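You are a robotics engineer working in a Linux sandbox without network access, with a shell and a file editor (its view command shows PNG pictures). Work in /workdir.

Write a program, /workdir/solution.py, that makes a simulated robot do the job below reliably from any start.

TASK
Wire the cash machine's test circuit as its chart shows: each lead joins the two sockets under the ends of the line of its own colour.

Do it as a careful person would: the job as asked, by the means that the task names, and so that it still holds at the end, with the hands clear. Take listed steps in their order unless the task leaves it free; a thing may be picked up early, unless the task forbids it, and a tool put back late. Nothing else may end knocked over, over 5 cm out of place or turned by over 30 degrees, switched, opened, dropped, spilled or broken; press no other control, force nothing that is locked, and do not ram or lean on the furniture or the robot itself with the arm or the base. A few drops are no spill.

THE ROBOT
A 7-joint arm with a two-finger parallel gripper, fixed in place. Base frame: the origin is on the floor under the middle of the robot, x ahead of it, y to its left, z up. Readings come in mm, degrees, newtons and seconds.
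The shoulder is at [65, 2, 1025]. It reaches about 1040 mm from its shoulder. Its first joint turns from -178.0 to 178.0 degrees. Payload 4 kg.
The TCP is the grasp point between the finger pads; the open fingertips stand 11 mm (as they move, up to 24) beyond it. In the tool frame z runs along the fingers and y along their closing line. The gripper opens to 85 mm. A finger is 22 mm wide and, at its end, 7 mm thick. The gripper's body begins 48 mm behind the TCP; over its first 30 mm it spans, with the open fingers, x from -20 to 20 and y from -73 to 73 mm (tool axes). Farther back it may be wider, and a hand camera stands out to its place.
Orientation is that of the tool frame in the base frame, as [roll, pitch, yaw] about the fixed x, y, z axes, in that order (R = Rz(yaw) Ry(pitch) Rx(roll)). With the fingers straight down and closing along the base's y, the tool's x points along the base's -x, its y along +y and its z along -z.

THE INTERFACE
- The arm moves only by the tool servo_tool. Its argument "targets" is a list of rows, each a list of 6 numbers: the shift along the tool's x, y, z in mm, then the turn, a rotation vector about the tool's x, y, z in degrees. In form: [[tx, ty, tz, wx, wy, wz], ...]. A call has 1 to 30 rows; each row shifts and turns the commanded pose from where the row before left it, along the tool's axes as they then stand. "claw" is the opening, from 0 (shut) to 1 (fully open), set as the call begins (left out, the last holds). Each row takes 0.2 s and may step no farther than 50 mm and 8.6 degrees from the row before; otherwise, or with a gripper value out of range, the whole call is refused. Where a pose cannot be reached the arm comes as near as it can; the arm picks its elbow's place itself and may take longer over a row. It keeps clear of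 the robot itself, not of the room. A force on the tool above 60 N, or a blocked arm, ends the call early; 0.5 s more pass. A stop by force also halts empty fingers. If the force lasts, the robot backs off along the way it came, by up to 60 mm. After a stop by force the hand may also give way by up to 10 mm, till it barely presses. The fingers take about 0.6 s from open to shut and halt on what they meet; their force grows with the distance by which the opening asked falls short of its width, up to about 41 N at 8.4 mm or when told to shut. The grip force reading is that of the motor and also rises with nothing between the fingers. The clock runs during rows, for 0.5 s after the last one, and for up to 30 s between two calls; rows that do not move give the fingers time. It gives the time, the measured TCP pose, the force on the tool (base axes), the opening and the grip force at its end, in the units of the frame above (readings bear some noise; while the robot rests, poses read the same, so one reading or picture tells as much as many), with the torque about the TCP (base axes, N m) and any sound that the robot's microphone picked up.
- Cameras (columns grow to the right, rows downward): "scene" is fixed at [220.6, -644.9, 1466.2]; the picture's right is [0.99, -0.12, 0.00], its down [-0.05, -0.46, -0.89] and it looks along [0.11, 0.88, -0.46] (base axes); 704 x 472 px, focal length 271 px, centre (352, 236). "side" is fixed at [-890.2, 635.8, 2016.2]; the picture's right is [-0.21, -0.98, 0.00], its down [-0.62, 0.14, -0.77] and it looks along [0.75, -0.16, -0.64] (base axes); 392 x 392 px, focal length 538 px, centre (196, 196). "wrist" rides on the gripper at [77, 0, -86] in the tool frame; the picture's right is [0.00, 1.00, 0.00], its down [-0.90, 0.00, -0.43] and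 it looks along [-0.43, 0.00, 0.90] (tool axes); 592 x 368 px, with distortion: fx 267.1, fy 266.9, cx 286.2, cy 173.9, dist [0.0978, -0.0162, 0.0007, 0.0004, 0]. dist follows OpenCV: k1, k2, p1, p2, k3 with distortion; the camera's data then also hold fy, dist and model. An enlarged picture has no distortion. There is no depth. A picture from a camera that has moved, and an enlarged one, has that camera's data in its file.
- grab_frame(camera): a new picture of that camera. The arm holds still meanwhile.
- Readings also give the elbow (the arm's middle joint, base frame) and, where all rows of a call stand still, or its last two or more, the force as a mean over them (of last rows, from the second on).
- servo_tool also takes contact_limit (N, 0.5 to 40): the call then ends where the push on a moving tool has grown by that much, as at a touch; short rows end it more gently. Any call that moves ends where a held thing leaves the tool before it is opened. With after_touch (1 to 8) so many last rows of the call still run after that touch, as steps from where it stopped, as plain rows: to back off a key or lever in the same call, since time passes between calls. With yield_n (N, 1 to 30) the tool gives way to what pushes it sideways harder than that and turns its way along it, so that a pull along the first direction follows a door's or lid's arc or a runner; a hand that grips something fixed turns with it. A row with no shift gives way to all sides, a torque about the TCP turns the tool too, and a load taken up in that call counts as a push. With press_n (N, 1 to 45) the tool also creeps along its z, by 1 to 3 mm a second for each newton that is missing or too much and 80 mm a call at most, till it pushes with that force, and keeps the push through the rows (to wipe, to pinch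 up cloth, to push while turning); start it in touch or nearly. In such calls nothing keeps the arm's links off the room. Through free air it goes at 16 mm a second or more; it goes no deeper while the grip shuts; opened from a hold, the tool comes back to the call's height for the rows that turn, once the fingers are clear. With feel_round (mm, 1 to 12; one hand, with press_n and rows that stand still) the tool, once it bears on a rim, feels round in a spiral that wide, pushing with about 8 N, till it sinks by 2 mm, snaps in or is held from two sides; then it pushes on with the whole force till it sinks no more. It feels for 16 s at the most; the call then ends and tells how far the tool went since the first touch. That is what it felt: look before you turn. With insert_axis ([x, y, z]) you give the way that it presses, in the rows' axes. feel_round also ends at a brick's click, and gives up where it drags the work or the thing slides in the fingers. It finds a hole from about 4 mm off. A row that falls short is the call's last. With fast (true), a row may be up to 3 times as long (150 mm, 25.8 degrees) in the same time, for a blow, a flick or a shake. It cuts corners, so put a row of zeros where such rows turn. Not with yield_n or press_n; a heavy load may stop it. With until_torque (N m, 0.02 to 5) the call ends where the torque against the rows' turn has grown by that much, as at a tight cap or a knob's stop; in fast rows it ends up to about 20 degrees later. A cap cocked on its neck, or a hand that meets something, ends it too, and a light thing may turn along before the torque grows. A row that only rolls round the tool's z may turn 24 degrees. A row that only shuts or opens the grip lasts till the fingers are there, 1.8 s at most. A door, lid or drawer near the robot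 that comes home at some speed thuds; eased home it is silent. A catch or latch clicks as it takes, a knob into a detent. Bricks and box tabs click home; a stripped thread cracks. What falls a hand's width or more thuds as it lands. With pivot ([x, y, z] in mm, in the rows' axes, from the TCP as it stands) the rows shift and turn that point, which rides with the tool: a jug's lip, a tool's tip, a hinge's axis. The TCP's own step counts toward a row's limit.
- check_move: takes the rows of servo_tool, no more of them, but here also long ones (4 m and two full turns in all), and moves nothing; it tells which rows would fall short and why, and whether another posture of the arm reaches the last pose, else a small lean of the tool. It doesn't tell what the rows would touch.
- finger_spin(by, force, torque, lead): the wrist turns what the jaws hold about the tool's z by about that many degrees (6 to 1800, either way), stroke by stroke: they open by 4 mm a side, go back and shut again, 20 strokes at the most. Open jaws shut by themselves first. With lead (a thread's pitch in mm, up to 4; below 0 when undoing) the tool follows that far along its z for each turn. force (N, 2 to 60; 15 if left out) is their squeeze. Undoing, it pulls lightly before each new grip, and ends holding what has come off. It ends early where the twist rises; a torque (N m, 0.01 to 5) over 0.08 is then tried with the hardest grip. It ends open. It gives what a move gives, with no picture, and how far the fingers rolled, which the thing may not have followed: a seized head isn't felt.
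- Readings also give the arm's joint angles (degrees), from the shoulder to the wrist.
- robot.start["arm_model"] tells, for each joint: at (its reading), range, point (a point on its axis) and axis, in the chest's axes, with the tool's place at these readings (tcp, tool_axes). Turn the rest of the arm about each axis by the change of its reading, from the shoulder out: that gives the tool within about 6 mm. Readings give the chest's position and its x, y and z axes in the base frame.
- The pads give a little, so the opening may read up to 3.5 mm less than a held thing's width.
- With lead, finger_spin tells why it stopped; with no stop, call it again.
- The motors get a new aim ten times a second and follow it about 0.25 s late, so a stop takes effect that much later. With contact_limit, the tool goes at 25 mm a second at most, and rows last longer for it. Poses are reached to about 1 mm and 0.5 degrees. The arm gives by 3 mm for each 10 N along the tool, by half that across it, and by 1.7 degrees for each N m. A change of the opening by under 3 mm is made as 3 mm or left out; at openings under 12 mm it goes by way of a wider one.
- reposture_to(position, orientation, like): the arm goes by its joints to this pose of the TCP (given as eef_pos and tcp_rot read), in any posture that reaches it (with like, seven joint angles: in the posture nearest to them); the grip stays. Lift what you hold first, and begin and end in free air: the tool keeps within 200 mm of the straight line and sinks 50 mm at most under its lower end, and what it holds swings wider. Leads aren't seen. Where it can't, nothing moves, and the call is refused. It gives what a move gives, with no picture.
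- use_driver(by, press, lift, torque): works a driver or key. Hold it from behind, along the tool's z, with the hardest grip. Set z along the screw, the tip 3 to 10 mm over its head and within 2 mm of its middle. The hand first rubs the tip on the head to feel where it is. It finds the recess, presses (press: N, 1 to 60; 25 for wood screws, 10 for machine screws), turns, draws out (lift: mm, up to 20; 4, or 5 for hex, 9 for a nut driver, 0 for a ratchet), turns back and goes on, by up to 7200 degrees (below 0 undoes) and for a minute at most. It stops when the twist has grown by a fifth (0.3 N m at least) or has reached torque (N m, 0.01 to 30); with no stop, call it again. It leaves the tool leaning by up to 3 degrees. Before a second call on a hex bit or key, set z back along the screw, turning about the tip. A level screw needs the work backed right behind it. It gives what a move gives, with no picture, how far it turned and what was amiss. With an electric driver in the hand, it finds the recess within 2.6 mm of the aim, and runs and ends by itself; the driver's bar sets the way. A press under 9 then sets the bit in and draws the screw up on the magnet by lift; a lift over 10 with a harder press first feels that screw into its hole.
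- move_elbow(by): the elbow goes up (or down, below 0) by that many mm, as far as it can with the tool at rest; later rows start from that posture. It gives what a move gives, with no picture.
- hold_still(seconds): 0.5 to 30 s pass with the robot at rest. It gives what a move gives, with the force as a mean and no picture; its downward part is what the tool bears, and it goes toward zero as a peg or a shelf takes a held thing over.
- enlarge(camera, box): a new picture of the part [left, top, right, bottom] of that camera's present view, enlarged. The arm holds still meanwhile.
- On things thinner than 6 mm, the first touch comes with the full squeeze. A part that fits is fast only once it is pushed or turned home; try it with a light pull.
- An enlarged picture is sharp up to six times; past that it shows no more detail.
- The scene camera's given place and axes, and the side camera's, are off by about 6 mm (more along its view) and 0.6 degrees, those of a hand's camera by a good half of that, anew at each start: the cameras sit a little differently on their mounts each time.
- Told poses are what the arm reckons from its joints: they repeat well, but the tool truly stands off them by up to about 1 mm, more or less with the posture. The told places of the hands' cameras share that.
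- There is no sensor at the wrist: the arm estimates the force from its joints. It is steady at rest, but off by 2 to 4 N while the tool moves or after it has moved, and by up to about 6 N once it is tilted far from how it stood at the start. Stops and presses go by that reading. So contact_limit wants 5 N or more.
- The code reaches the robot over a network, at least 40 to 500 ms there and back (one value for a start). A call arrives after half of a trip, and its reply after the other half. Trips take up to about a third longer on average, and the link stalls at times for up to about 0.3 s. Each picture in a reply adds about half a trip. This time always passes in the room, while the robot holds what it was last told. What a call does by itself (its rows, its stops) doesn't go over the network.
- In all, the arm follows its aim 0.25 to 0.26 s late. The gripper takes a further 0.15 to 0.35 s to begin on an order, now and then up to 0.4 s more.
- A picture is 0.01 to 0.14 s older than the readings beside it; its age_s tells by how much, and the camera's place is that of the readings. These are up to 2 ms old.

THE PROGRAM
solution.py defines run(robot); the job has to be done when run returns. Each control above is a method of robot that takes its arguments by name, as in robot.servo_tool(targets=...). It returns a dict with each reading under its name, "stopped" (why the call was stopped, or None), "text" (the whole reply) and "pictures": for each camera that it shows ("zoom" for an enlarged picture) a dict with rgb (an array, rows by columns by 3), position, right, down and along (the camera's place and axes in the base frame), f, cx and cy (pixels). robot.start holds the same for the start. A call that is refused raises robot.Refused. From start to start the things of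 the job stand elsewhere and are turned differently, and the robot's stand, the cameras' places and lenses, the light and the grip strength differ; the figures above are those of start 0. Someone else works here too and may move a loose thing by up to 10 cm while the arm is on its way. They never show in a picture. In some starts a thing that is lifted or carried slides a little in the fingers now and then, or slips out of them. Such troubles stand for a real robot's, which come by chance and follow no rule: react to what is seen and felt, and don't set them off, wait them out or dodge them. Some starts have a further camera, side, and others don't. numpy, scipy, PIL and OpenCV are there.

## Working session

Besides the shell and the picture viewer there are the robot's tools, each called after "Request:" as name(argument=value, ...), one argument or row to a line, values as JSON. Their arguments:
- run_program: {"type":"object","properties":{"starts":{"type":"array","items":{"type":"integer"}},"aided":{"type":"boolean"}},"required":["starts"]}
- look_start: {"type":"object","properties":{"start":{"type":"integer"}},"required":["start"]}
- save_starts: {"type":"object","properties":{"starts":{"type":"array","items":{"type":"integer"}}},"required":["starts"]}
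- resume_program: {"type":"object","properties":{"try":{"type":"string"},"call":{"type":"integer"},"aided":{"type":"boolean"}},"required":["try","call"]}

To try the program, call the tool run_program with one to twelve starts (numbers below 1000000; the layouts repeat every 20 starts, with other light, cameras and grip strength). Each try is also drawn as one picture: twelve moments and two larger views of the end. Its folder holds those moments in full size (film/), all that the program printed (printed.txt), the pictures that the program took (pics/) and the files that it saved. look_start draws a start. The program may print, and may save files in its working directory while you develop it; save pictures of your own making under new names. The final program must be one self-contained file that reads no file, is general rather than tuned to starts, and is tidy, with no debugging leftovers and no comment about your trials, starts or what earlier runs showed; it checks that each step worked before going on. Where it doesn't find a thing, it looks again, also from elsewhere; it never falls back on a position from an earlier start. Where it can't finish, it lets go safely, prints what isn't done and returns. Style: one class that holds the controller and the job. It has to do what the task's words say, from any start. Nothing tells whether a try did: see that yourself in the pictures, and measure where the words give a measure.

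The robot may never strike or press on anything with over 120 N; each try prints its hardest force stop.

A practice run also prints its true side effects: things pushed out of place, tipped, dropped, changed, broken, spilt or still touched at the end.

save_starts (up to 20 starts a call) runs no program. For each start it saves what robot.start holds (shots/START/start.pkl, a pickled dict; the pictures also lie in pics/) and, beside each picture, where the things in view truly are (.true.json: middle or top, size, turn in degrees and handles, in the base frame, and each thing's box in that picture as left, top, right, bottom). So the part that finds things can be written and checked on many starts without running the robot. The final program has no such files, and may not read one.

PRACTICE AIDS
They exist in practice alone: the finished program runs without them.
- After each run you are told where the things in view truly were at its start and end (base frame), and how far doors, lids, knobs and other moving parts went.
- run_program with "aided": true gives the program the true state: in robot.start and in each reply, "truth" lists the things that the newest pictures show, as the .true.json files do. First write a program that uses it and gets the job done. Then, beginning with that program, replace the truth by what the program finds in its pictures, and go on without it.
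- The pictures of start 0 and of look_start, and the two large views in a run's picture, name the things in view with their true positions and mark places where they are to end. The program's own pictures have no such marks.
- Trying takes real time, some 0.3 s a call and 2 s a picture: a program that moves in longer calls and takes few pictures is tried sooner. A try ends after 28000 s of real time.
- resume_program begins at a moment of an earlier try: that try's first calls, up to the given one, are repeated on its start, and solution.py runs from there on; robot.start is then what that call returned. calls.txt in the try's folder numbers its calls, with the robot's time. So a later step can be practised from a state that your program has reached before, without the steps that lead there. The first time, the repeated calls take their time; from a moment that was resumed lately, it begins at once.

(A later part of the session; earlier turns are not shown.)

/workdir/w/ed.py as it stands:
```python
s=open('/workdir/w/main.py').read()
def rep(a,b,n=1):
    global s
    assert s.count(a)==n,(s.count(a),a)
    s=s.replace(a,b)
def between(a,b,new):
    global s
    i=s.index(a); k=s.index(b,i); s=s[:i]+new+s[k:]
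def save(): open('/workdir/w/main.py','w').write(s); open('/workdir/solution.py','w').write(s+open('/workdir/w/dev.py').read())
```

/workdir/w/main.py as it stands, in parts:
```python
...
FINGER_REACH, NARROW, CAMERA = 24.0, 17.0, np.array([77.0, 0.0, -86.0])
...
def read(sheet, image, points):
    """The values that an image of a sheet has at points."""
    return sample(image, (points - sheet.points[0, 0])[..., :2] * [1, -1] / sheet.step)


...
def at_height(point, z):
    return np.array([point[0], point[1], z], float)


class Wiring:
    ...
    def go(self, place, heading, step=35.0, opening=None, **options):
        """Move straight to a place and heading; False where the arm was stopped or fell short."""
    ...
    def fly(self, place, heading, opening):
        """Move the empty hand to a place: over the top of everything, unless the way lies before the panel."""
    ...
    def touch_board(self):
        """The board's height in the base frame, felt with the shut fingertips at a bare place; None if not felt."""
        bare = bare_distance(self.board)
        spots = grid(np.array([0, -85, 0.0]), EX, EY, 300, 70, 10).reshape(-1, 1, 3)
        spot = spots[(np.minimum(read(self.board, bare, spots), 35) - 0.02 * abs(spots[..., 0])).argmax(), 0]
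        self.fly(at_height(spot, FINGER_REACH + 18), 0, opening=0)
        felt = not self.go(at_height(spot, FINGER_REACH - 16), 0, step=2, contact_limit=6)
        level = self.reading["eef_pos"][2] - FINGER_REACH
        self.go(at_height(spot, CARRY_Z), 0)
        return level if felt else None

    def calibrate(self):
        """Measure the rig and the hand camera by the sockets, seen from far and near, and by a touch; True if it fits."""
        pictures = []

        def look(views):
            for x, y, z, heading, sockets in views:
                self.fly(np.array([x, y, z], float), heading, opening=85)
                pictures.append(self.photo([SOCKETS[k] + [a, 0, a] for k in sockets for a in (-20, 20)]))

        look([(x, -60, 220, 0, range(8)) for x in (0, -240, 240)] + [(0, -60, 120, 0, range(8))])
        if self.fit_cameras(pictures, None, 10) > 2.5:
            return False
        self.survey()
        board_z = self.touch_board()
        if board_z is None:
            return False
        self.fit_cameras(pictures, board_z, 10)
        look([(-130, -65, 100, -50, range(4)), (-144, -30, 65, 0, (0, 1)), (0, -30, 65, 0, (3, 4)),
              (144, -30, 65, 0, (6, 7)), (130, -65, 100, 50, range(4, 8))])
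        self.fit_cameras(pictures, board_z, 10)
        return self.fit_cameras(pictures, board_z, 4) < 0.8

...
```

```bash
cd /workdir/w && python3 - <<'E'
from ed import *
rep('''"""Measure the rig and the hand camera by the sockets, seen from far and near, and by a touch; True if it fits."""''',
    '''"""Measure the rig and the hand camera by the sockets, from far and near, and by a touch; True if all fits."""''')
rep("self.fly(at_height(spot, FINGER_REACH + 18), 0, opening=0)","self.fly(at_height(spot, FINGER_REACH + 26), 0, opening=0)")
rep("felt = not self.go(at_height(spot, FINGER_REACH - 16), 0, step=2, contact_limit=6)","felt = not self.go(at_height(spot, FINGER_REACH - 18), 0, step=2, contact_limit=6)")
save()
E
awk 'length>120{print FILENAME": "FNR}' main.py
python3 - <<'E'
import ast,re
src=open('/workdir/w/main.py').read()
t=ast.parse(src)
names=[]
for n in ast.walk(t):
    if isinstance(n,(ast.FunctionDef,ast.ClassDef)): names.append(n.name)
    if isinstance(n,ast.Name) and isinstance(n.ctx,ast.Store): names.append(n.id)
    if isinstance(n,ast.Attribute) and isinstance(n.ctx,ast.Store): names.append(n.attr)
    if isinstance(n,ast.arg): names.append(n.arg)
    if isinstance(n,ast.alias): names.append(n.asname or n.name)
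print([n for n in set(names) if len(re.findall(r'\b'+re.escape(n)+r'\b',src))<2])
for f in ast.walk(t):
    if isinstance(f,ast.FunctionDef):
        st={n.id for n in ast.walk(f) if isinstance(n,ast.Name) and isinstance(n.ctx,ast.Store)}|{a.arg for a in f.args.args}
        ld={n.id for n in ast.walk(f) if isinstance(n,ast.Name) and isinstance(n.ctx,ast.Load)}
        if st-ld-{'_'}: print(f.name,st-ld-{'_'})
E
```

```text
['__init__']
```

Request:
run_program(
  starts=[41,45,46,48,52,56,57,58],
)

```text
start 41: the program ran to its end; ended at 759 s after 469 calls; force stops 0; side effects: none; picture: runs/021_start41/film.png
truly, at the start (base frame, mm): red lead middle [530.0, 45.0, 758.0]; red plug middle [480.0, 134.0, 762.0], turned 15.0 degrees; red plug middle [527.0, 147.0, 762.0], turned 15.0 degrees; yellow lead middle [174.0, 486.0, 758.0]; yellow plug middle [208.0, 390.0, 762.0], turned 33.0 degrees; yellow plug middle [248.0, 416.0, 762.0], turned 33.0 degrees; black lead middle [194.0, 558.0, 758.0]; black plug middle [255.0, 477.0, 762.0], turned 50.0 degrees; black plug middle [285.0, 513.0, 762.0], turned 50.0 degrees; blue lead middle [684.0, 24.0, 758.0]; blue plug middle [624.0, 106.0, 762.0], turned 22.0 degrees; blue plug middle [668.0, 124.0, 762.0], turned 22.0 degrees
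truly, at the end (base frame, mm): red lead middle [289.0, 316.0, 768.0]; red plug middle [322.0, 418.0, 786.0], turned -42.0 degrees; red plug middle [390.0, 350.0, 786.0], turned -35.0 degrees; yellow lead middle [343.0, 268.0, 768.0]; yellow plug middle [458.0, 282.0, 786.0], turned 136.0 degrees; yellow plug middle [356.0, 384.0, 786.0], turned 137.0 degrees; black lead middle [409.0, 202.0, 769.0]; black plug middle [526.0, 214.0, 786.0], turned 137.0 degrees; black plug middle [424.0, 316.0, 786.0], turned 137.0 degrees; blue lead middle [458.0, 147.0, 768.0]; blue plug middle [492.0, 248.0, 786.0], turned -43.0 degrees; blue plug middle [560.0, 180.0, 786.0], turned -36.0 degrees
Done: all eight plugs are in their sockets.
seated 8 red yel red bla yel blu bla blu  {'take_plug': '8/8', 'free': '1/1', 'plug_in': '8/8', 'push_home': '8/16', 'check_socket': '16/16'} snaps 8 feel 0 cpu 18

start 45: the program ran to its end; ended at 716 s after 470 calls; force stops 0; side effects: none; picture: runs/021_start45/film.png
truly, at the start (base frame, mm): red lead middle [499.0, 91.0, 758.0]; red plug middle [437.0, 172.0, 762.0], turned 23.0 degrees; red plug middle [482.0, 191.0, 762.0], turned 23.0 degrees; yellow lead middle [199.0, 429.0, 758.0]; yellow plug middle [254.0, 343.0, 762.0], turned 46.0 degrees; yellow plug middle [287.0, 378.0, 762.0], turned 46.0 degrees; black lead middle [153.0, 563.0, 758.0]; black plug middle [214.0, 481.0, 762.0], turned 50.0 degrees; black plug middle [245.0, 518.0, 762.0], turned 50.0 degrees; blue lead middle [612.0, 59.0, 758.0]; blue plug middle [567.0, 150.0, 762.0], turned 13.0 degrees; blue plug middle [614.0, 160.0, 762.0], turned 13.0 degrees
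truly, at the end (base frame, mm): red lead middle [254.0, 351.0, 768.0]; red plug middle [287.0, 453.0, 786.0], turned -42.0 degrees; red plug middle [355.0, 386.0, 786.0], turned -36.0 degrees; yellow lead middle [308.0, 304.0, 768.0]; yellow plug middle [422.0, 318.0, 786.0], turned 138.0 degrees; yellow plug middle [321.0, 420.0, 786.0], turned 137.0 degrees; black lead middle [373.0, 237.0, 769.0]; black plug middle [490.0, 250.0, 786.0], turned 138.0 degrees; black plug middle [388.0, 352.0, 786.0], turned 137.0 degrees; blue lead middle [423.0, 182.0, 768.0]; blue plug middle [456.0, 284.0, 786.0], turned -43.0 degrees; blue plug middle [524.0, 216.0, 786.0], turned -39.0 degrees
Done: all eight plugs are in their sockets.
seated 8 red yel red bla yel blu bla blu  {'take_plug': '8/8', 'free': '1/1', 'plug_in': '8/8', 'push_home': '8/16', 'check_socket': '16/16'} snaps 8 feel 0 cpu 18

start 46: the program ran to its end; ended at 816 s after 485 calls; force stops 0; side effects: none; picture: runs/021_start46/film.png
truly, at the start (base frame, mm): red lead middle [712.0, 39.0, 758.0]; red plug middle [621.0, 85.0, 762.0], turned 51.0 degrees; red plug middle [651.0, 122.0, 762.0], turned 51.0 degrees; yellow lead middle [343.0, 414.0, 758.0]; yellow plug middle [363.0, 314.0, 762.0], turned 26.0 degrees; yellow plug middle [407.0, 335.0, 762.0], turned 26.0 degrees; black lead middle [251.0, 443.0, 759.0]; black plug middle [321.0, 369.0, 762.0], turned 57.0 degrees; black plug middle [347.0, 409.0, 763.0], turned 54.0 degrees; blue lead middle [852.0, 20.0, 758.0]; blue plug middle [754.0, 48.0, 762.0], turned 61.0 degrees; blue plug middle [778.0, 89.0, 762.0], turned 61.0 degrees
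truly, at the end (base frame, mm): red lead middle [395.0, 281.0, 769.0]; red plug middle [428.0, 383.0, 786.0], turned -43.0 degrees; red plug middle [496.0, 315.0, 786.0], turned -43.0 degrees; yellow lead middle [448.0, 233.0, 770.0]; yellow plug middle [564.0, 247.0, 786.0], turned 135.0 degrees; yellow plug middle [462.0, 349.0, 786.0], turned 136.0 degrees; black lead middle [515.0, 166.0, 768.0]; black plug middle [632.0, 179.0, 786.0], turned 137.0 degrees; black plug middle [530.0, 281.0, 786.0], turned 137.0 degrees; blue lead middle [565.0, 111.0, 769.0]; blue plug middle [598.0, 213.0, 786.0], turned -44.0 degrees; blue plug middle [666.0, 145.0, 786.0], turned -43.0 degrees
Done: all eight plugs are in their sockets.
seated 8 red yel red bla yel blu bla blu  {'take_plug': '8/8', 'free': '1/1', 'plug_in': '8/8', 'push_home': '8/16', 'check_socket': '16/16'} snaps 8 feel 1 cpu 17

start 48: the program ran to its end; ended at 755 s after 469 calls; force stops 0; side effects: none; picture: runs/021_start48/film.png
truly, at the start (base frame, mm): red lead middle [608.0, 135.0, 758.0]; red plug middle [525.0, 177.0, 762.0], turned 63.0 degrees; red plug middle [546.0, 220.0, 762.0], turned 63.0 degrees; yellow lead middle [194.0, 555.0, 758.0]; yellow plug middle [217.0, 456.0, 762.0], turned 27.0 degrees; yellow plug middle [260.0, 478.0, 762.0], turned 27.0 degrees; black lead middle [267.0, 519.0, 760.0]; black plug middle [310.0, 424.0, 762.0], turned 45.0 degrees; black plug middle [344.0, 458.0, 762.0], turned 45.0 degrees; blue lead middle [756.0, 77.0, 758.0]; blue plug middle [663.0, 119.0, 762.0], turned 52.0 degrees; blue plug middle [693.0, 156.0, 762.0], turned 52.0 degrees
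truly, at the end (base frame, mm): red lead middle [317.0, 361.0, 768.0]; red plug middle [357.0, 453.0, 786.0], turned -43.0 degrees; red plug middle [425.0, 386.0, 786.0], turned -39.0 degrees; yellow lead middle [382.0, 302.0, 767.0]; yellow plug middle [493.0, 318.0, 786.0], turned 136.0 degrees; yellow plug middle [391.0, 420.0, 786.0], turned 139.0 degrees; black lead middle [441.0, 241.0, 769.0]; black plug middle [561.0, 250.0, 786.0], turned 136.0 degrees; black plug middle [459.0, 352.0, 786.0], turned 137.0 degrees; blue lead middle [494.0, 182.0, 769.0]; blue plug middle [527.0, 284.0, 786.0], turned -44.0 degrees; blue plug middle [595.0, 216.0, 786.0], turned -44.0 degrees
Done: all eight plugs are in their sockets.
seated 8 red yel red bla yel blu bla blu  {'take_plug': '8/8', 'free': '1/1', 'plug_in': '8/8', 'push_home': '8/16', 'check_socket': '16/16'} snaps 8 feel 0 cpu 18

start 52: the program ran to its end; ended at 739 s after 489 calls; force stops 0; side effects: none; picture: runs/021_start52/film.png
truly, at the start (base frame, mm): red lead middle [643.0, -69.0, 758.0]; red plug middle [551.0, -23.0, 762.0], turned 50.0 degrees; red plug middle [583.0, 13.0, 762.0], turned 50.0 degrees; yellow lead middle [236.0, 410.0, 758.0]; yellow plug middle [280.0, 318.0, 762.0], turned 39.0 degrees; yellow plug middle [317.0, 349.0, 762.0], turned 39.0 degrees; black lead middle [208.0, 488.0, 760.0]; black plug middle [253.0, 398.0, 762.0], turned 39.0 degrees; black plug middle [291.0, 427.0, 762.0], turned 40.0 degrees; blue lead middle [732.0, -26.0, 758.0]; blue plug middle [638.0, 14.0, 762.0], turned 54.0 degrees; blue plug middle [667.0, 52.0, 762.0], turned 54.0 degrees
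truly, at the end (base frame, mm): red lead middle [288.0, 246.0, 768.0]; red plug middle [322.0, 347.0, 786.0], turned -42.0 degrees; red plug middle [390.0, 280.0, 786.0], turned 126.0 degrees; yellow lead middle [342.0, 197.0, 770.0]; yellow plug middle [458.0, 212.0, 786.0], turned 137.0 degrees; yellow plug middle [356.0, 313.0, 786.0], turned 137.0 degrees; black lead middle [407.0, 133.0, 768.0]; black plug middle [526.0, 144.0, 786.0], turned 137.0 degrees; black plug middle [424.0, 246.0, 786.0], turned 137.0 degrees; blue lead middle [458.0, 76.0, 768.0]; blue plug middle [492.0, 178.0, 786.0], turned -43.0 degrees; blue plug middle [560.0, 110.0, 786.0], turned -41.0 degrees
Done: all eight plugs are in their sockets.
seated 8 red yel red bla yel blu bla blu  {'take_plug': '8/8', 'free': '2/2', 'plug_in': '8/8', 'push_home': '8/16', 'check_socket': '16/16'} snaps 8 feel 0 cpu 19

start 56: the program ran to its end; ended at 781 s after 479 calls; force stops 0; side effects: none; picture: runs/021_start56/film.png
truly, at the start (base frame, mm): red lead middle [603.0, 108.0, 758.0]; red plug middle [540.0, 189.0, 762.0], turned 24.0 degrees; red plug middle [584.0, 208.0, 762.0], turned 24.0 degrees; yellow lead middle [239.0, 425.0, 758.0]; yellow plug middle [322.0, 367.0, 762.0], turned 69.0 degrees; yellow plug middle [340.0, 412.0, 762.0], turned 69.0 degrees; black lead middle [254.0, 588.0, 758.0]; black plug middle [275.0, 489.0, 762.0], turned 25.0 degrees; black plug middle [318.0, 509.0, 762.0], turned 25.0 degrees; blue lead middle [728.0, 79.0, 758.0]; blue plug middle [646.0, 139.0, 762.0], turned 40.0 degrees; blue plug middle [683.0, 170.0, 762.0], turned 40.0 degrees
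truly, at the end (base frame, mm): red lead middle [325.0, 351.0, 768.0]; red plug middle [357.0, 453.0, 786.0], turned -43.0 degrees; red plug middle [425.0, 386.0, 786.0], turned -35.0 degrees; yellow lead middle [379.0, 303.0, 767.0]; yellow plug middle [493.0, 318.0, 786.0], turned 138.0 degrees; yellow plug middle [391.0, 419.0, 786.0], turned 138.0 degrees; black lead middle [444.0, 237.0, 769.0]; black plug middle [561.0, 250.0, 786.0], turned 137.0 degrees; black plug middle [459.0, 352.0, 786.0], turned 137.0 degrees; blue lead middle [494.0, 182.0, 768.0]; blue plug middle [527.0, 284.0, 786.0], turned -43.0 degrees; blue plug middle [595.0, 216.0, 786.0], turned -42.0 degrees
Done: all eight plugs are in their sockets.
seated 8 red yel red bla yel blu bla blu  {'take_plug': '8/8', 'free': '1/1', 'plug_in': '8/8', 'push_home': '8/16', 'check_socket': '16/16'} snaps 8 feel 0 cpu 18

start 57: the program ran to its end; ended at 851 s after 495 calls; force stops 0; side effects: none; picture: runs/021_start57/film.png
truly, at the start (base frame, mm): red lead middle [580.0, -15.0, 758.0]; red plug middle [494.0, 40.0, 762.0], turned 44.0 degrees; red plug middle [529.0, 73.0, 762.0], turned 44.0 degrees; yellow lead middle [73.0, 460.0, 758.0]; yellow plug middle [143.0, 387.0, 762.0], turned 58.0 degrees; yellow plug middle [169.0, 427.0, 762.0], turned 58.0 degrees; black lead middle [226.0, 386.0, 758.0]; black plug middle [297.0, 310.0, 762.0], turned 81.0 degrees; black plug middle [305.0, 357.0, 762.0], turned 81.0 degrees; blue lead middle [691.0, 30.0, 758.0]; blue plug middle [598.0, 71.0, 762.0], turned 52.0 degrees; blue plug middle [627.0, 109.0, 762.0], turned 52.0 degrees
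truly, at the end (base frame, mm): red lead middle [253.0, 281.0, 769.0]; red plug middle [287.0, 383.0, 786.0], turned -44.0 degrees; red plug middle [355.0, 315.0, 786.0], turned -45.0 degrees; yellow lead middle [307.0, 233.0, 770.0]; yellow plug middle [422.0, 247.0, 786.0], turned 136.0 degrees; yellow plug middle [321.0, 349.0, 786.0], turned 136.0 degrees; black lead middle [366.0, 179.0, 769.0]; black plug middle [490.0, 179.0, 786.0], turned 135.0 degrees; black plug middle [389.0, 281.0, 786.0], turned 136.0 degrees; blue lead middle [423.0, 112.0, 769.0]; blue plug middle [456.0, 213.0, 786.0], turned -44.0 degrees; blue plug middle [524.0, 145.0, 786.0], turned -44.0 degrees
Done: all eight plugs are in their sockets.
seated 8 red yel red bla yel blu bla blu  {'take_plug': '8/8', 'free': '2/2', 'plug_in': '8/8', 'push_home': '8/16', 'check_socket': '16/16'} snaps 8 feel 0 cpu 20

start 58: the program ran to its end; ended at 719 s after 503 calls; force stops 0; side effects: none; picture: runs/021_start58/film.png
truly, at the start (base frame, mm): red lead middle [641.0, 78.0, 758.0]; red plug middle [600.0, 171.0, 762.0], turned 10.0 degrees; red plug middle [647.0, 179.0, 762.0], turned 10.0 degrees; yellow lead middle [360.0, 381.0, 758.0]; yellow plug middle [431.0, 308.0, 762.0], turned 58.0 degrees; yellow plug middle [456.0, 349.0, 762.0], turned 58.0 degrees; black lead middle [349.0, 513.0, 758.0]; black plug middle [384.0, 418.0, 762.0], turned 34.0 degrees; black plug middle [424.0, 444.0, 762.0], turned 34.0 degrees; blue lead middle [797.0, 44.0, 758.0]; blue plug middle [734.0, 124.0, 762.0], turned 24.0 degrees; blue plug middle [778.0, 144.0, 762.0], turned 24.0 degrees
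truly, at the end (base frame, mm): red lead middle [431.0, 316.0, 768.0]; red plug middle [463.0, 418.0, 786.0], turned -43.0 degrees; red plug middle [531.0, 350.0, 786.0], turned -40.0 degrees; yellow lead middle [485.0, 268.0, 768.0]; yellow plug middle [599.0, 282.0, 786.0], turned 137.0 degrees; yellow plug middle [497.0, 384.0, 786.0], turned 137.0 degrees; black lead middle [551.0, 201.0, 768.0]; black plug middle [667.0, 214.0, 786.0], turned 138.0 degrees; black plug middle [565.0, 316.0, 786.0], turned 138.0 degrees; blue lead middle [600.0, 147.0, 768.0]; blue plug middle [633.0, 248.0, 786.0], turned -42.0 degrees; blue plug middle [701.0, 180.0, 786.0], turned -40.0 degrees
Done: all eight plugs are in their sockets.
seated 8 red yel red bla yel blu bla blu  {'take_plug': '8/9', 'free': '2/2', 'plug_in': '8/8', 'push_home': '8/16', 'check_socket': '16/16'} snaps 8 feel 0 cpu 19
```

View /workdir/runs/021_start52/film.png

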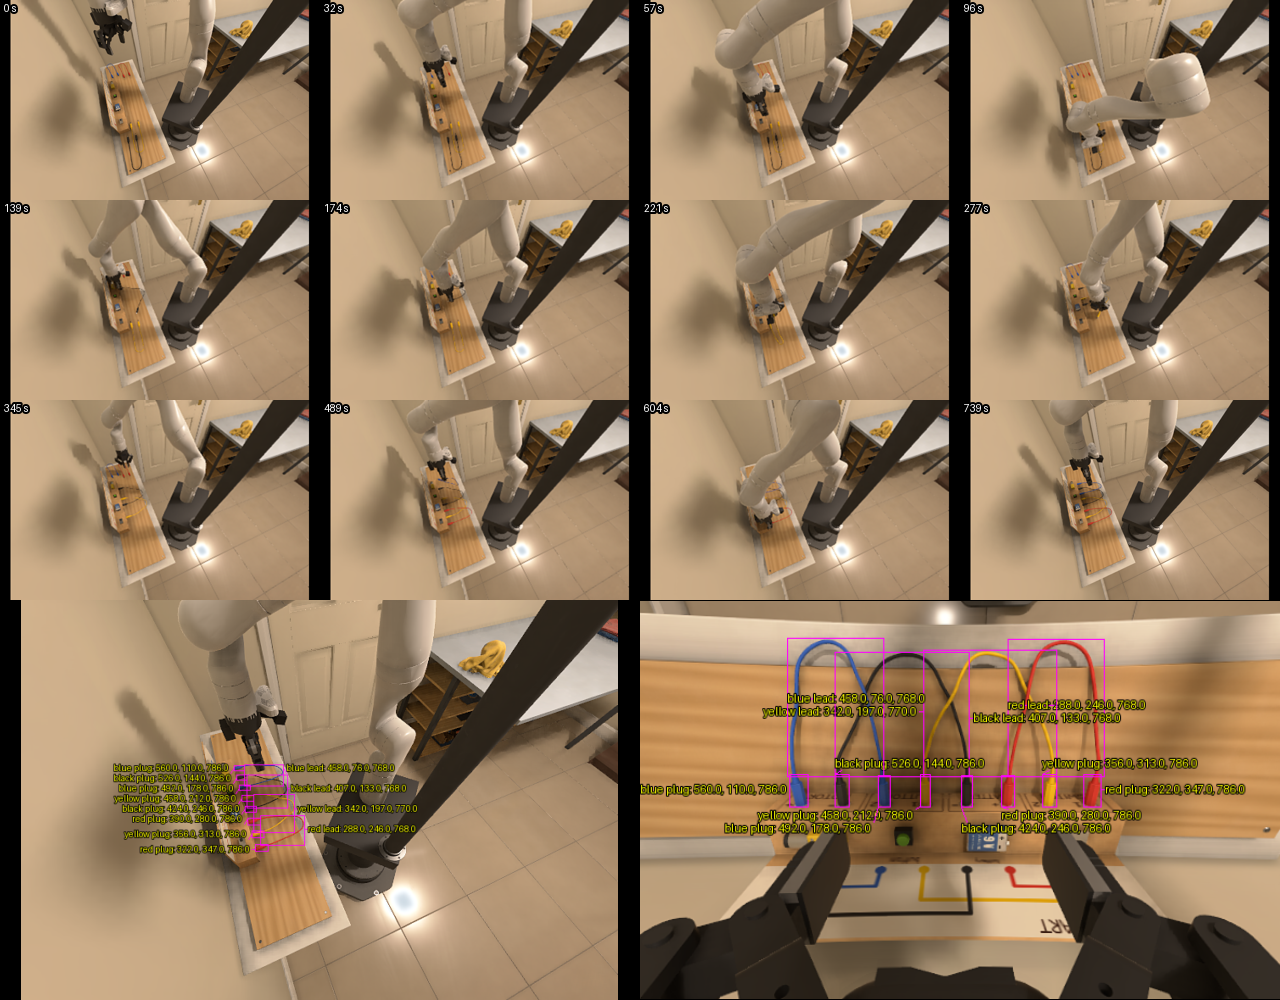

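Request:
run_program(
  starts=[60,62,63,64,67,69,70,71,73,74,75,79],
)

```text
start 60: the program ran to its end; ended at 1009 s after 609 calls; force stops 0; side effects: none; picture: runs/022_start60/film.png
truly, at the start (base frame, mm): red lead middle [611.0, 125.0, 758.0]; red plug middle [514.0, 155.0, 762.0], turned 59.0 degrees; red plug middle [539.0, 196.0, 762.0], turned 59.0 degrees; yellow lead middle [257.0, 506.0, 762.0]; yellow plug middle [312.0, 434.0, 762.0], turned 37.0 degrees; yellow plug middle [351.0, 463.0, 762.0], turned 37.0 degrees; black lead middle [206.0, 566.0, 758.0]; black plug middle [214.0, 465.0, 762.0], turned 18.0 degrees; black plug middle [260.0, 479.0, 762.0], turned 18.0 degrees; blue lead middle [702.0, 93.0, 759.0]; blue plug middle [631.0, 164.0, 763.0], turned 31.0 degrees; blue plug middle [673.0, 193.0, 762.0], turned 26.0 degrees
truly, at the end (base frame, mm): red lead middle [289.0, 387.0, 768.0]; red plug middle [322.0, 489.0, 786.0], turned -43.0 degrees; red plug middle [390.0, 421.0, 786.0], turned 121.0 degrees; yellow lead middle [360.0, 331.0, 772.0]; yellow plug middle [458.0, 353.0, 786.0], turned 137.0 degrees; yellow plug middle [356.0, 455.0, 786.0], turned 137.0 degrees; black lead middle [409.0, 272.0, 769.0]; black plug middle [526.0, 285.0, 786.0], turned 136.0 degrees; black plug middle [424.0, 387.0, 786.0], turned 136.0 degrees; blue lead middle [457.0, 219.0, 769.0]; blue plug middle [492.0, 319.0, 786.0], turned -43.0 degrees; blue plug middle [560.0, 251.0, 786.0], turned 1.0 degrees
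Done: all eight plugs are in their sockets.
seated 8 red yel red bla yel blu bla blu  {'take_plug': '8/9', 'free': '4/7', 'plug_in': '8/8', 'push_home': '8/16', 'check_socket': '16/16'} snaps 8 feel 0 cpu 26

start 62: the program ran to its end; ended at 726 s after 491 calls; force stops 0; side effects: none; picture: runs/022_start62/film.png
truly, at the start (base frame, mm): red lead middle [633.0, 231.0, 758.0]; red plug middle [560.0, 302.0, 762.0], turned 32.0 degrees; red plug middle [601.0, 327.0, 762.0], turned 31.0 degrees; yellow lead middle [294.0, 561.0, 759.0]; yellow plug middle [375.0, 495.0, 762.0], turned 72.0 degrees; yellow plug middle [390.0, 541.0, 762.0], turned 72.0 degrees; black lead middle [222.0, 613.0, 758.0]; black plug middle [277.0, 527.0, 762.0], turned 46.0 degrees; black plug middle [311.0, 562.0, 762.0], turned 46.0 degrees; blue lead middle [655.0, 142.0, 759.0]; blue plug middle [596.0, 226.0, 762.0], turned 22.0 degrees; blue plug middle [642.0, 243.0, 762.0], turned 19.0 degrees
truly, at the end (base frame, mm): red lead middle [361.0, 456.0, 770.0]; red plug middle [393.0, 560.0, 786.0], turned -43.0 degrees; red plug middle [461.0, 492.0, 786.0], turned 112.0 degrees; yellow lead middle [410.0, 414.0, 768.0]; yellow plug middle [529.0, 424.0, 786.0], turned 138.0 degrees; yellow plug middle [427.0, 525.0, 786.0], turned 138.0 degrees; black lead middle [480.0, 343.0, 768.0]; black plug middle [596.0, 356.0, 786.0], turned 137.0 degrees; black plug middle [495.0, 458.0, 786.0], turned 137.0 degrees; blue lead middle [539.0, 280.0, 796.0]; blue plug middle [563.0, 390.0, 786.0], turned -43.0 degrees; blue plug middle [630.0, 322.0, 786.0], turned -43.0 degrees
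Done: all eight plugs are in their sockets.
seated 8 red yel red bla yel blu bla blu  {'take_plug': '8/8', 'free': '1/1', 'plug_in': '8/8', 'push_home': '8/16', 'check_socket': '16/16'} snaps 8 feel 1 cpu 16

start 63: the program ran to its end; ended at 804 s after 555 calls; force stops 0; side effects: none; picture: runs/022_start63/film.png
truly, at the start (base frame, mm): red lead middle [588.0, 129.0, 758.0]; red plug middle [497.0, 175.0, 762.0], turned 50.0 degrees; red plug middle [528.0, 211.0, 762.0], turned 50.0 degrees; yellow lead middle [218.0, 455.0, 758.0]; yellow plug middle [281.0, 376.0, 762.0], turned 52.0 degrees; yellow plug middle [311.0, 414.0, 762.0], turned 52.0 degrees; black lead middle [162.0, 521.0, 760.0]; black plug middle [229.0, 444.0, 762.0], turned 54.0 degrees; black plug middle [257.0, 483.0, 762.0], turned 54.0 degrees; blue lead middle [686.0, 94.0, 759.0]; blue plug middle [594.0, 138.0, 763.0], turned 47.0 degrees; blue plug middle [625.0, 175.0, 762.0], turned 50.0 degrees
truly, at the end (base frame, mm): red lead middle [254.0, 352.0, 768.0]; red plug middle [287.0, 453.0, 786.0], turned -43.0 degrees; red plug middle [355.0, 386.0, 786.0], turned 111.0 degrees; yellow lead middle [307.0, 304.0, 768.0]; yellow plug middle [422.0, 318.0, 786.0], turned 138.0 degrees; yellow plug middle [321.0, 419.0, 786.0], turned 137.0 degrees; black lead middle [374.0, 236.0, 769.0]; black plug middle [490.0, 250.0, 786.0], turned 137.0 degrees; black plug middle [389.0, 352.0, 786.0], turned 137.0 degrees; blue lead middle [418.0, 187.0, 771.0]; blue plug middle [456.0, 284.0, 786.0], turned -43.0 degrees; blue plug middle [524.0, 216.0, 786.0], turned -43.0 degrees
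Done: all eight plugs are in their sockets.
seated 8 red yel red bla yel blu bla blu  {'take_plug': '8/9', 'free': '4/4', 'plug_in': '8/8', 'push_home': '8/16', 'check_socket': '16/16'} snaps 8 feel 0 cpu 21

start 64: the program ran to its end; ended at 701 s after 476 calls; force stops 0; side effects: none; picture: runs/022_start64/film.png
truly, at the start (base frame, mm): red lead middle [654.0, 77.0, 759.0]; red plug middle [560.0, 116.0, 762.0], turned 54.0 degrees; red plug middle [588.0, 156.0, 762.0], turned 54.0 degrees; yellow lead middle [250.0, 507.0, 758.0]; yellow plug middle [279.0, 424.0, 762.0], turned 13.0 degrees; yellow plug middle [326.0, 435.0, 762.0], turned 13.0 degrees; black lead middle [212.0, 597.0, 758.0]; black plug middle [277.0, 519.0, 762.0], turned 53.0 degrees; black plug middle [306.0, 557.0, 762.0], turned 53.0 degrees; blue lead middle [714.0, 44.0, 759.0]; blue plug middle [664.0, 133.0, 763.0], turned 12.0 degrees; blue plug middle [710.0, 146.0, 762.0], turned 16.0 degrees
truly, at the end (base frame, mm): red lead middle [326.0, 350.0, 768.0]; red plug middle [357.0, 453.0, 786.0], turned -42.0 degrees; red plug middle [425.0, 386.0, 786.0], turned -39.0 degrees; yellow lead middle [390.0, 296.0, 769.0]; yellow plug middle [493.0, 318.0, 786.0], turned 137.0 degrees; yellow plug middle [391.0, 419.0, 786.0], turned 138.0 degrees; black lead middle [445.0, 236.0, 769.0]; black plug middle [561.0, 250.0, 786.0], turned 136.0 degrees; black plug middle [459.0, 352.0, 786.0], turned 137.0 degrees; blue lead middle [494.0, 182.0, 768.0]; blue plug middle [527.0, 284.0, 786.0], turned -43.0 degrees; blue plug middle [595.0, 216.0, 786.0], turned -39.0 degrees
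Done: all eight plugs are in their sockets.
seated 8 red yel red bla yel blu bla blu  {'take_plug': '8/8', 'free': '1/1', 'plug_in': '8/8', 'push_home': '8/16', 'check_socket': '16/16'} snaps 8 feel 0 cpu 16

start 67: the program ran to its end; ended at 855 s after 532 calls; force stops 0; side effects: none; picture: runs/022_start67/film.png
truly, at the start (base frame, mm): red lead middle [697.0, 128.0, 758.0]; red plug middle [614.0, 187.0, 762.0], turned 41.0 degrees; red plug middle [650.0, 219.0, 762.0], turned 41.0 degrees; yellow lead middle [337.0, 487.0, 758.0]; yellow plug middle [395.0, 403.0, 762.0], turned 48.0 degrees; yellow plug middle [427.0, 439.0, 762.0], turned 49.0 degrees; black lead middle [256.0, 510.0, 760.0]; black plug middle [353.0, 472.0, 763.0], turned 77.0 degrees; black plug middle [356.0, 520.0, 763.0], turned 75.0 degrees; blue lead middle [758.0, 47.0, 759.0]; blue plug middle [674.0, 105.0, 762.0], turned 42.0 degrees; blue plug middle [710.0, 135.0, 763.0], turned 38.0 degrees
truly, at the end (base frame, mm): red lead middle [393.0, 355.0, 769.0]; red plug middle [428.0, 453.0, 786.0], turned -44.0 degrees; red plug middle [496.0, 386.0, 786.0], turned -39.0 degrees; yellow lead middle [448.0, 303.0, 770.0]; yellow plug middle [564.0, 318.0, 786.0], turned 137.0 degrees; yellow plug middle [462.0, 420.0, 786.0], turned 136.0 degrees; black lead middle [514.0, 238.0, 768.0]; black plug middle [632.0, 250.0, 786.0], turned 136.0 degrees; black plug middle [530.0, 352.0, 786.0], turned 136.0 degrees; blue lead middle [562.0, 185.0, 769.0]; blue plug middle [598.0, 284.0, 786.0], turned -44.0 degrees; blue plug middle [666.0, 216.0, 786.0], turned -46.0 degrees
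Done: all eight plugs are in their sockets.
seated 8 red yel red bla yel blu bla blu  {'take_plug': '8/10', 'free': '2/3', 'plug_in': '8/8', 'push_home': '8/16', 'check_socket': '16/16'} snaps 8 feel 0 cpu 19

start 69: the program ran to its end; ended at 828 s after 539 calls; force stops 0; side effects: none; picture: runs/022_start69/film.png
truly, at the start (base frame, mm): red lead middle [631.0, 131.0, 758.0]; red plug middle [540.0, 170.0, 762.0], turned 52.0 degrees; red plug middle [566.0, 211.0, 762.0], turned 51.0 degrees; yellow lead middle [273.0, 516.0, 758.0]; yellow plug middle [286.0, 414.0, 762.0], turned 20.0 degrees; yellow plug middle [330.0, 433.0, 762.0], turned 21.0 degrees; black lead middle [213.0, 566.0, 760.0]; black plug middle [282.0, 489.0, 763.0], turned 54.0 degrees; black plug middle [311.0, 535.0, 762.0], turned 56.0 degrees; blue lead middle [667.0, 51.0, 760.0]; blue plug middle [572.0, 103.0, 762.0], turned 51.0 degrees; blue plug middle [620.0, 137.0, 762.0], turned 45.0 degrees
truly, at the end (base frame, mm): red lead middle [326.0, 350.0, 768.0]; red plug middle [357.0, 453.0, 786.0], turned -43.0 degrees; red plug middle [425.0, 386.0, 786.0], turned -36.0 degrees; yellow lead middle [377.0, 303.0, 770.0]; yellow plug middle [493.0, 318.0, 786.0], turned 138.0 degrees; yellow plug middle [391.0, 419.0, 786.0], turned 137.0 degrees; black lead middle [445.0, 236.0, 768.0]; black plug middle [561.0, 250.0, 786.0], turned 138.0 degrees; black plug middle [459.0, 352.0, 786.0], turned 138.0 degrees; blue lead middle [490.0, 187.0, 770.0]; blue plug middle [527.0, 284.0, 786.0], turned -42.0 degrees; blue plug middle [595.0, 216.0, 786.0], turned -32.0 degrees
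Done: all eight plugs are in their sockets.
seated 8 red yel red bla yel blu bla blu  {'take_plug': '8/9', 'free': '3/3', 'plug_in': '8/8', 'push_home': '8/16', 'check_socket': '16/16'} snaps 8 feel 1 cpu 19

start 70: the program ran to its end; ended at 665 s after 467 calls; force stops 0; side effects: none; picture: runs/022_start70/film.png
truly, at the start (base frame, mm): red lead middle [520.0, 46.0, 758.0]; red plug middle [455.0, 125.0, 762.0], turned 26.0 degrees; red plug middle [498.0, 145.0, 762.0], turned 26.0 degrees; yellow lead middle [72.0, 452.0, 759.0]; yellow plug middle [147.0, 383.0, 762.0], turned 61.0 degrees; yellow plug middle [171.0, 424.0, 763.0], turned 58.0 degrees; black lead middle [159.0, 428.0, 758.0]; black plug middle [202.0, 336.0, 762.0], turned 39.0 degrees; black plug middle [240.0, 366.0, 762.0], turned 39.0 degrees; blue lead middle [641.0, -1.0, 758.0]; blue plug middle [573.0, 74.0, 762.0], turned 29.0 degrees; blue plug middle [615.0, 97.0, 762.0], turned 29.0 degrees
truly, at the end (base frame, mm): red lead middle [254.0, 281.0, 768.0]; red plug middle [287.0, 383.0, 786.0], turned -43.0 degrees; red plug middle [354.0, 315.0, 786.0], turned -36.0 degrees; yellow lead middle [307.0, 233.0, 768.0]; yellow plug middle [422.0, 247.0, 786.0], turned 138.0 degrees; yellow plug middle [321.0, 349.0, 786.0], turned 137.0 degrees; black lead middle [373.0, 166.0, 769.0]; black plug middle [490.0, 179.0, 786.0], turned 137.0 degrees; black plug middle [389.0, 281.0, 786.0], turned 137.0 degrees; blue lead middle [423.0, 111.0, 768.0]; blue plug middle [456.0, 213.0, 786.0], turned -43.0 degrees; blue plug middle [524.0, 145.0, 786.0], turned -39.0 degrees
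Done: all eight plugs are in their sockets.
seated 8 red yel red bla yel blu bla blu  {'take_plug': '8/8', 'free': '1/1', 'plug_in': '8/8', 'push_home': '8/16', 'check_socket': '16/16'} snaps 8 feel 0 cpu 15

start 71: the program ran to its end; ended at 844 s after 507 calls; force stops 0; side effects: none; picture: runs/022_start71/film.png
truly, at the start (base frame, mm): red lead middle [671.0, 149.0, 758.0]; red plug middle [590.0, 211.0, 762.0], turned 39.0 degrees; red plug middle [627.0, 240.0, 762.0], turned 39.0 degrees; yellow lead middle [261.0, 487.0, 758.0]; yellow plug middle [337.0, 421.0, 762.0], turned 63.0 degrees; yellow plug middle [360.0, 463.0, 762.0], turned 63.0 degrees; black lead middle [279.0, 621.0, 758.0]; black plug middle [332.0, 534.0, 762.0], turned 45.0 degrees; black plug middle [366.0, 568.0, 762.0], turned 45.0 degrees; blue lead middle [759.0, 84.0, 759.0]; blue plug middle [682.0, 151.0, 763.0], turned 32.0 degrees; blue plug middle [721.0, 178.0, 762.0], turned 36.0 degrees
truly, at the end (base frame, mm): red lead middle [363.0, 384.0, 768.0]; red plug middle [393.0, 489.0, 786.0], turned -43.0 degrees; red plug middle [461.0, 421.0, 786.0], turned -43.0 degrees; yellow lead middle [413.0, 339.0, 768.0]; yellow plug middle [529.0, 353.0, 786.0], turned 137.0 degrees; yellow plug middle [427.0, 455.0, 786.0], turned 138.0 degrees; black lead middle [477.0, 276.0, 768.0]; black plug middle [596.0, 285.0, 786.0], turned 137.0 degrees; black plug middle [495.0, 387.0, 786.0], turned 137.0 degrees; blue lead middle [531.0, 241.0, 773.0]; blue plug middle [563.0, 319.0, 786.0], turned -43.0 degrees; blue plug middle [630.0, 251.0, 786.0], turned -42.0 degrees
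Done: all eight plugs are in their sockets.
seated 8 red yel red bla yel blu bla blu  {'take_plug': '8/9', 'free': '2/2', 'plug_in': '8/8', 'push_home': '8/16', 'check_socket': '16/16'} snaps 8 feel 0 cpu 18

start 73: the program ran to its end; ended at 714 s after 490 calls; force stops 0; side effects: none; picture: runs/022_start73/film.png
truly, at the start (base frame, mm): red lead middle [680.0, 214.0, 759.0]; red plug middle [585.0, 244.0, 762.0], turned 63.0 degrees; red plug middle [607.0, 287.0, 762.0], turned 63.0 degrees; yellow lead middle [318.0, 545.0, 758.0]; yellow plug middle [391.0, 475.0, 762.0], turned 60.0 degrees; yellow plug middle [415.0, 516.0, 762.0], turned 60.0 degrees; black lead middle [238.0, 611.0, 759.0]; black plug middle [307.0, 536.0, 763.0], turned 53.0 degrees; black plug middle [334.0, 576.0, 762.0], turned 56.0 degrees; blue lead middle [757.0, 161.0, 758.0]; blue plug middle [667.0, 207.0, 762.0], turned 49.0 degrees; blue plug middle [698.0, 243.0, 762.0], turned 49.0 degrees
truly, at the end (base frame, mm): red lead middle [392.0, 425.0, 768.0]; red plug middle [428.0, 524.0, 786.0], turned -42.0 degrees; red plug middle [496.0, 456.0, 786.0], turned -39.0 degrees; yellow lead middle [448.0, 374.0, 769.0]; yellow plug middle [564.0, 388.0, 786.0], turned 138.0 degrees; yellow plug middle [462.0, 490.0, 786.0], turned 137.0 degrees; black lead middle [515.0, 308.0, 768.0]; black plug middle [632.0, 320.0, 786.0], turned 138.0 degrees; black plug middle [530.0, 422.0, 786.0], turned 137.0 degrees; blue lead middle [564.0, 253.0, 768.0]; blue plug middle [598.0, 354.0, 786.0], turned -42.0 degrees; blue plug middle [666.0, 286.0, 786.0], turned -39.0 degrees
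Done: all eight plugs are in their sockets.
seated 8 red yel red bla yel blu bla blu  {'take_plug': '8/8', 'free': '2/2', 'plug_in': '8/8', 'push_home': '8/16', 'check_socket': '16/16'} snaps 8 feel 0 cpu 17

start 74: the program ran to its end; ended at 858 s after 479 calls; force stops 0; side effects: none; picture: runs/022_start74/film.png
truly, at the start (base frame, mm): red lead middle [670.0, 79.0, 758.0]; red plug middle [583.0, 132.0, 762.0], turned 45.0 degrees; red plug middle [617.0, 166.0, 762.0], turned 45.0 degrees; yellow lead middle [322.0, 447.0, 758.0]; yellow plug middle [346.0, 360.0, 762.0], turned 11.0 degrees; yellow plug middle [393.0, 370.0, 762.0], turned 11.0 degrees; black lead middle [300.0, 566.0, 758.0]; black plug middle [330.0, 469.0, 762.0], turned 31.0 degrees; black plug middle [372.0, 493.0, 762.0], turned 31.0 degrees; blue lead middle [768.0, 50.0, 758.0]; blue plug middle [690.0, 115.0, 762.0], turned 37.0 degrees; blue plug middle [728.0, 143.0, 762.0], turned 37.0 degrees
truly, at the end (base frame, mm): red lead middle [361.0, 316.0, 768.0]; red plug middle [393.0, 418.0, 786.0], turned -44.0 degrees; red plug middle [461.0, 350.0, 786.0], turned -39.0 degrees; yellow lead middle [425.0, 262.0, 769.0]; yellow plug middle [529.0, 282.0, 786.0], turned 136.0 degrees; yellow plug middle [427.0, 384.0, 786.0], turned 137.0 degrees; black lead middle [480.0, 201.0, 769.0]; black plug middle [596.0, 214.0, 786.0], turned 137.0 degrees; black plug middle [495.0, 316.0, 786.0], turned 136.0 degrees; blue lead middle [529.0, 147.0, 768.0]; blue plug middle [562.0, 248.0, 786.0], turned -43.0 degrees; blue plug middle [630.0, 180.0, 786.0], turned -41.0 degrees
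Done: all eight plugs are in their sockets.
seated 8 red yel red bla yel blu bla blu  {'take_plug': '8/8', 'free': '1/1', 'plug_in': '8/8', 'push_home': '8/16', 'check_socket': '16/16'} snaps 8 feel 0 cpu 16

start 75: the program ran to its end; ended at 696 s after 472 calls; force stops 0; side effects: none; picture: runs/022_start75/film.png
truly, at the start (base frame, mm): red lead middle [533.0, 143.0, 764.0]; red plug middle [448.0, 177.0, 762.0], turned 70.0 degrees; red plug middle [465.0, 222.0, 762.0], turned 70.0 degrees; yellow lead middle [141.0, 507.0, 758.0]; yellow plug middle [186.0, 416.0, 762.0], turned 40.0 degrees; yellow plug middle [223.0, 446.0, 762.0], turned 40.0 degrees; black lead middle [157.0, 619.0, 758.0]; black plug middle [194.0, 524.0, 762.0], turned 35.0 degrees; black plug middle [233.0, 551.0, 762.0], turned 35.0 degrees; blue lead middle [563.0, 55.0, 758.0]; blue plug middle [512.0, 143.0, 762.0], turned 16.0 degrees; blue plug middle [558.0, 156.0, 762.0], turned 16.0 degrees
truly, at the end (base frame, mm): red lead middle [246.0, 362.0, 771.0]; red plug middle [287.0, 454.0, 786.0], turned -43.0 degrees; red plug middle [355.0, 386.0, 786.0], turned 134.0 degrees; yellow lead middle [308.0, 304.0, 768.0]; yellow plug middle [422.0, 318.0, 786.0], turned 137.0 degrees; yellow plug middle [321.0, 420.0, 786.0], turned 137.0 degrees; black lead middle [374.0, 237.0, 769.0]; black plug middle [490.0, 250.0, 786.0], turned 136.0 degrees; black plug middle [389.0, 352.0, 786.0], turned 136.0 degrees; blue lead middle [423.0, 182.0, 769.0]; blue plug middle [456.0, 284.0, 786.0], turned -43.0 degrees; blue plug middle [524.0, 216.0, 786.0], turned -43.0 degrees
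Done: all eight plugs are in their sockets.
seated 8 red yel red bla yel blu bla blu  {'take_plug': '8/8', 'free': '1/1', 'plug_in': '8/8', 'push_home': '8/16', 'check_socket': '16/16'} snaps 8 feel 0 cpu 16

start 79: the program ran to its end; ended at 724 s after 475 calls; force stops 0; side effects: none; picture: runs/022_start79/film.png
truly, at the start (base frame, mm): red lead middle [757.0, 15.0, 758.0]; red plug middle [674.0, 73.0, 762.0], turned 41.0 degrees; red plug middle [710.0, 105.0, 762.0], turned 41.0 degrees; yellow lead middle [340.0, 517.0, 758.0]; yellow plug middle [356.0, 417.0, 762.0], turned 23.0 degrees; yellow plug middle [400.0, 435.0, 762.0], turned 21.0 degrees; black lead middle [310.0, 585.0, 760.0]; black plug middle [364.0, 501.0, 762.0], turned 42.0 degrees; black plug middle [390.0, 525.0, 762.0], turned 41.0 degrees; blue lead middle [721.0, 123.0, 758.0]; blue plug middle [619.0, 121.0, 762.0], turned 46.0 degrees; blue plug middle [653.0, 155.0, 762.0], turned 46.0 degrees
truly, at the end (base frame, mm): red lead middle [390.0, 359.0, 769.0]; red plug middle [428.0, 453.0, 786.0], turned -43.0 degrees; red plug middle [496.0, 385.0, 786.0], turned -42.0 degrees; yellow lead middle [448.0, 303.0, 769.0]; yellow plug middle [564.0, 318.0, 786.0], turned 139.0 degrees; yellow plug middle [462.0, 419.0, 786.0], turned 138.0 degrees; black lead middle [515.0, 237.0, 768.0]; black plug middle [632.0, 250.0, 786.0], turned 138.0 degrees; black plug middle [530.0, 352.0, 786.0], turned 138.0 degrees; blue lead middle [592.0, 170.0, 771.0]; blue plug middle [598.0, 284.0, 786.0], turned -43.0 degrees; blue plug middle [666.0, 216.0, 786.0], turned -42.0 degrees
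Done: all eight plugs are in their sockets.
seated 8 red yel red bla yel blu bla blu  {'take_plug': '8/8', 'free': '1/1', 'plug_in': '8/8', 'push_home': '8/16', 'check_socket': '16/16'} snaps 8 feel 0 cpu 16
```

```bash
cd /workdir/runs && for d in 021_start* 022_start*; do echo "$d: $(grep -o -i 'heard[^|]*' $d/log.txt | sort | uniq -c | tr '\n' ';' | cut -c1-200) | $(grep -c -i 'left the\|slip\|slid\|blocked' $d/log.txt)"; done; grep -h -i 'left the\|slip\|slid\|blocked' 02[12]_start*/log.txt | cut -c1-260 | head; ls 022_start60; cat 022_start60/printed.txt | tail -5; grep -h touch_board 02[12]_start*/log.txt | head -20 | awk '{print $NF}' | tr '\n' ' '
```

```text
021_start41:       4 heard: snap;      4 heard: snap ; | 0
021_start45:       2 heard: snap;      6 heard: snap ; | 0
021_start46:       8 heard: snap ; | 0
021_start48:       8 heard: snap ; | 0
021_start52:       3 heard: snap;      5 heard: snap ; | 0
021_start56:       8 heard: snap ; | 0
021_start57:       4 heard: snap;      4 heard: snap ; | 0
021_start58:       1 heard: snap;      7 heard: snap ; | 0
022_start60:       1 heard: snap;      7 heard: snap ; | 0
022_start62:       8 heard: snap ; | 0
022_start63:       5 heard: snap;      3 heard: snap ; | 0
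022_start64:       1 heard: snap;      7 heard: snap ; | 0
022_start67:       1 heard: snap;      7 heard: snap ; | 0
022_start69:       5 heard: snap;      3 heard: snap ; | 0
022_start70:       5 heard: snap;      3 heard: snap ; | 0
022_start71:       1 heard: snap;      7 heard: snap ; | 0
022_start73:       2 heard: snap;      6 heard: snap ; | 0
022_start74:       1 heard: snap;      7 heard: snap ; | 0
022_start75:       1 heard: snap;      7 heard: snap ; | 0
022_start79:       3 heard: snap;      5 heard: snap ; | 0
calls.txt
film
film.png
log.pkl
log.txt
pics
printed.txt
solution.py
Done: all eight plugs are in their sockets.
seated 8 red yel red bla yel blu bla blu  {'take_plug': '8/9', 'free': '4/7', 'plug_in': '8/8', 'push_home': '8/16', 'check_socket': '16/16'} snaps 8 feel 0 cpu 26
756.2 755.1 756.2 756.2 756.1 755.7 755.9 756.3 756.1 756.1 755.8 755.8 755.7 756.1 756.0 755.4 755.6 756.0 756.0 755.4 
```

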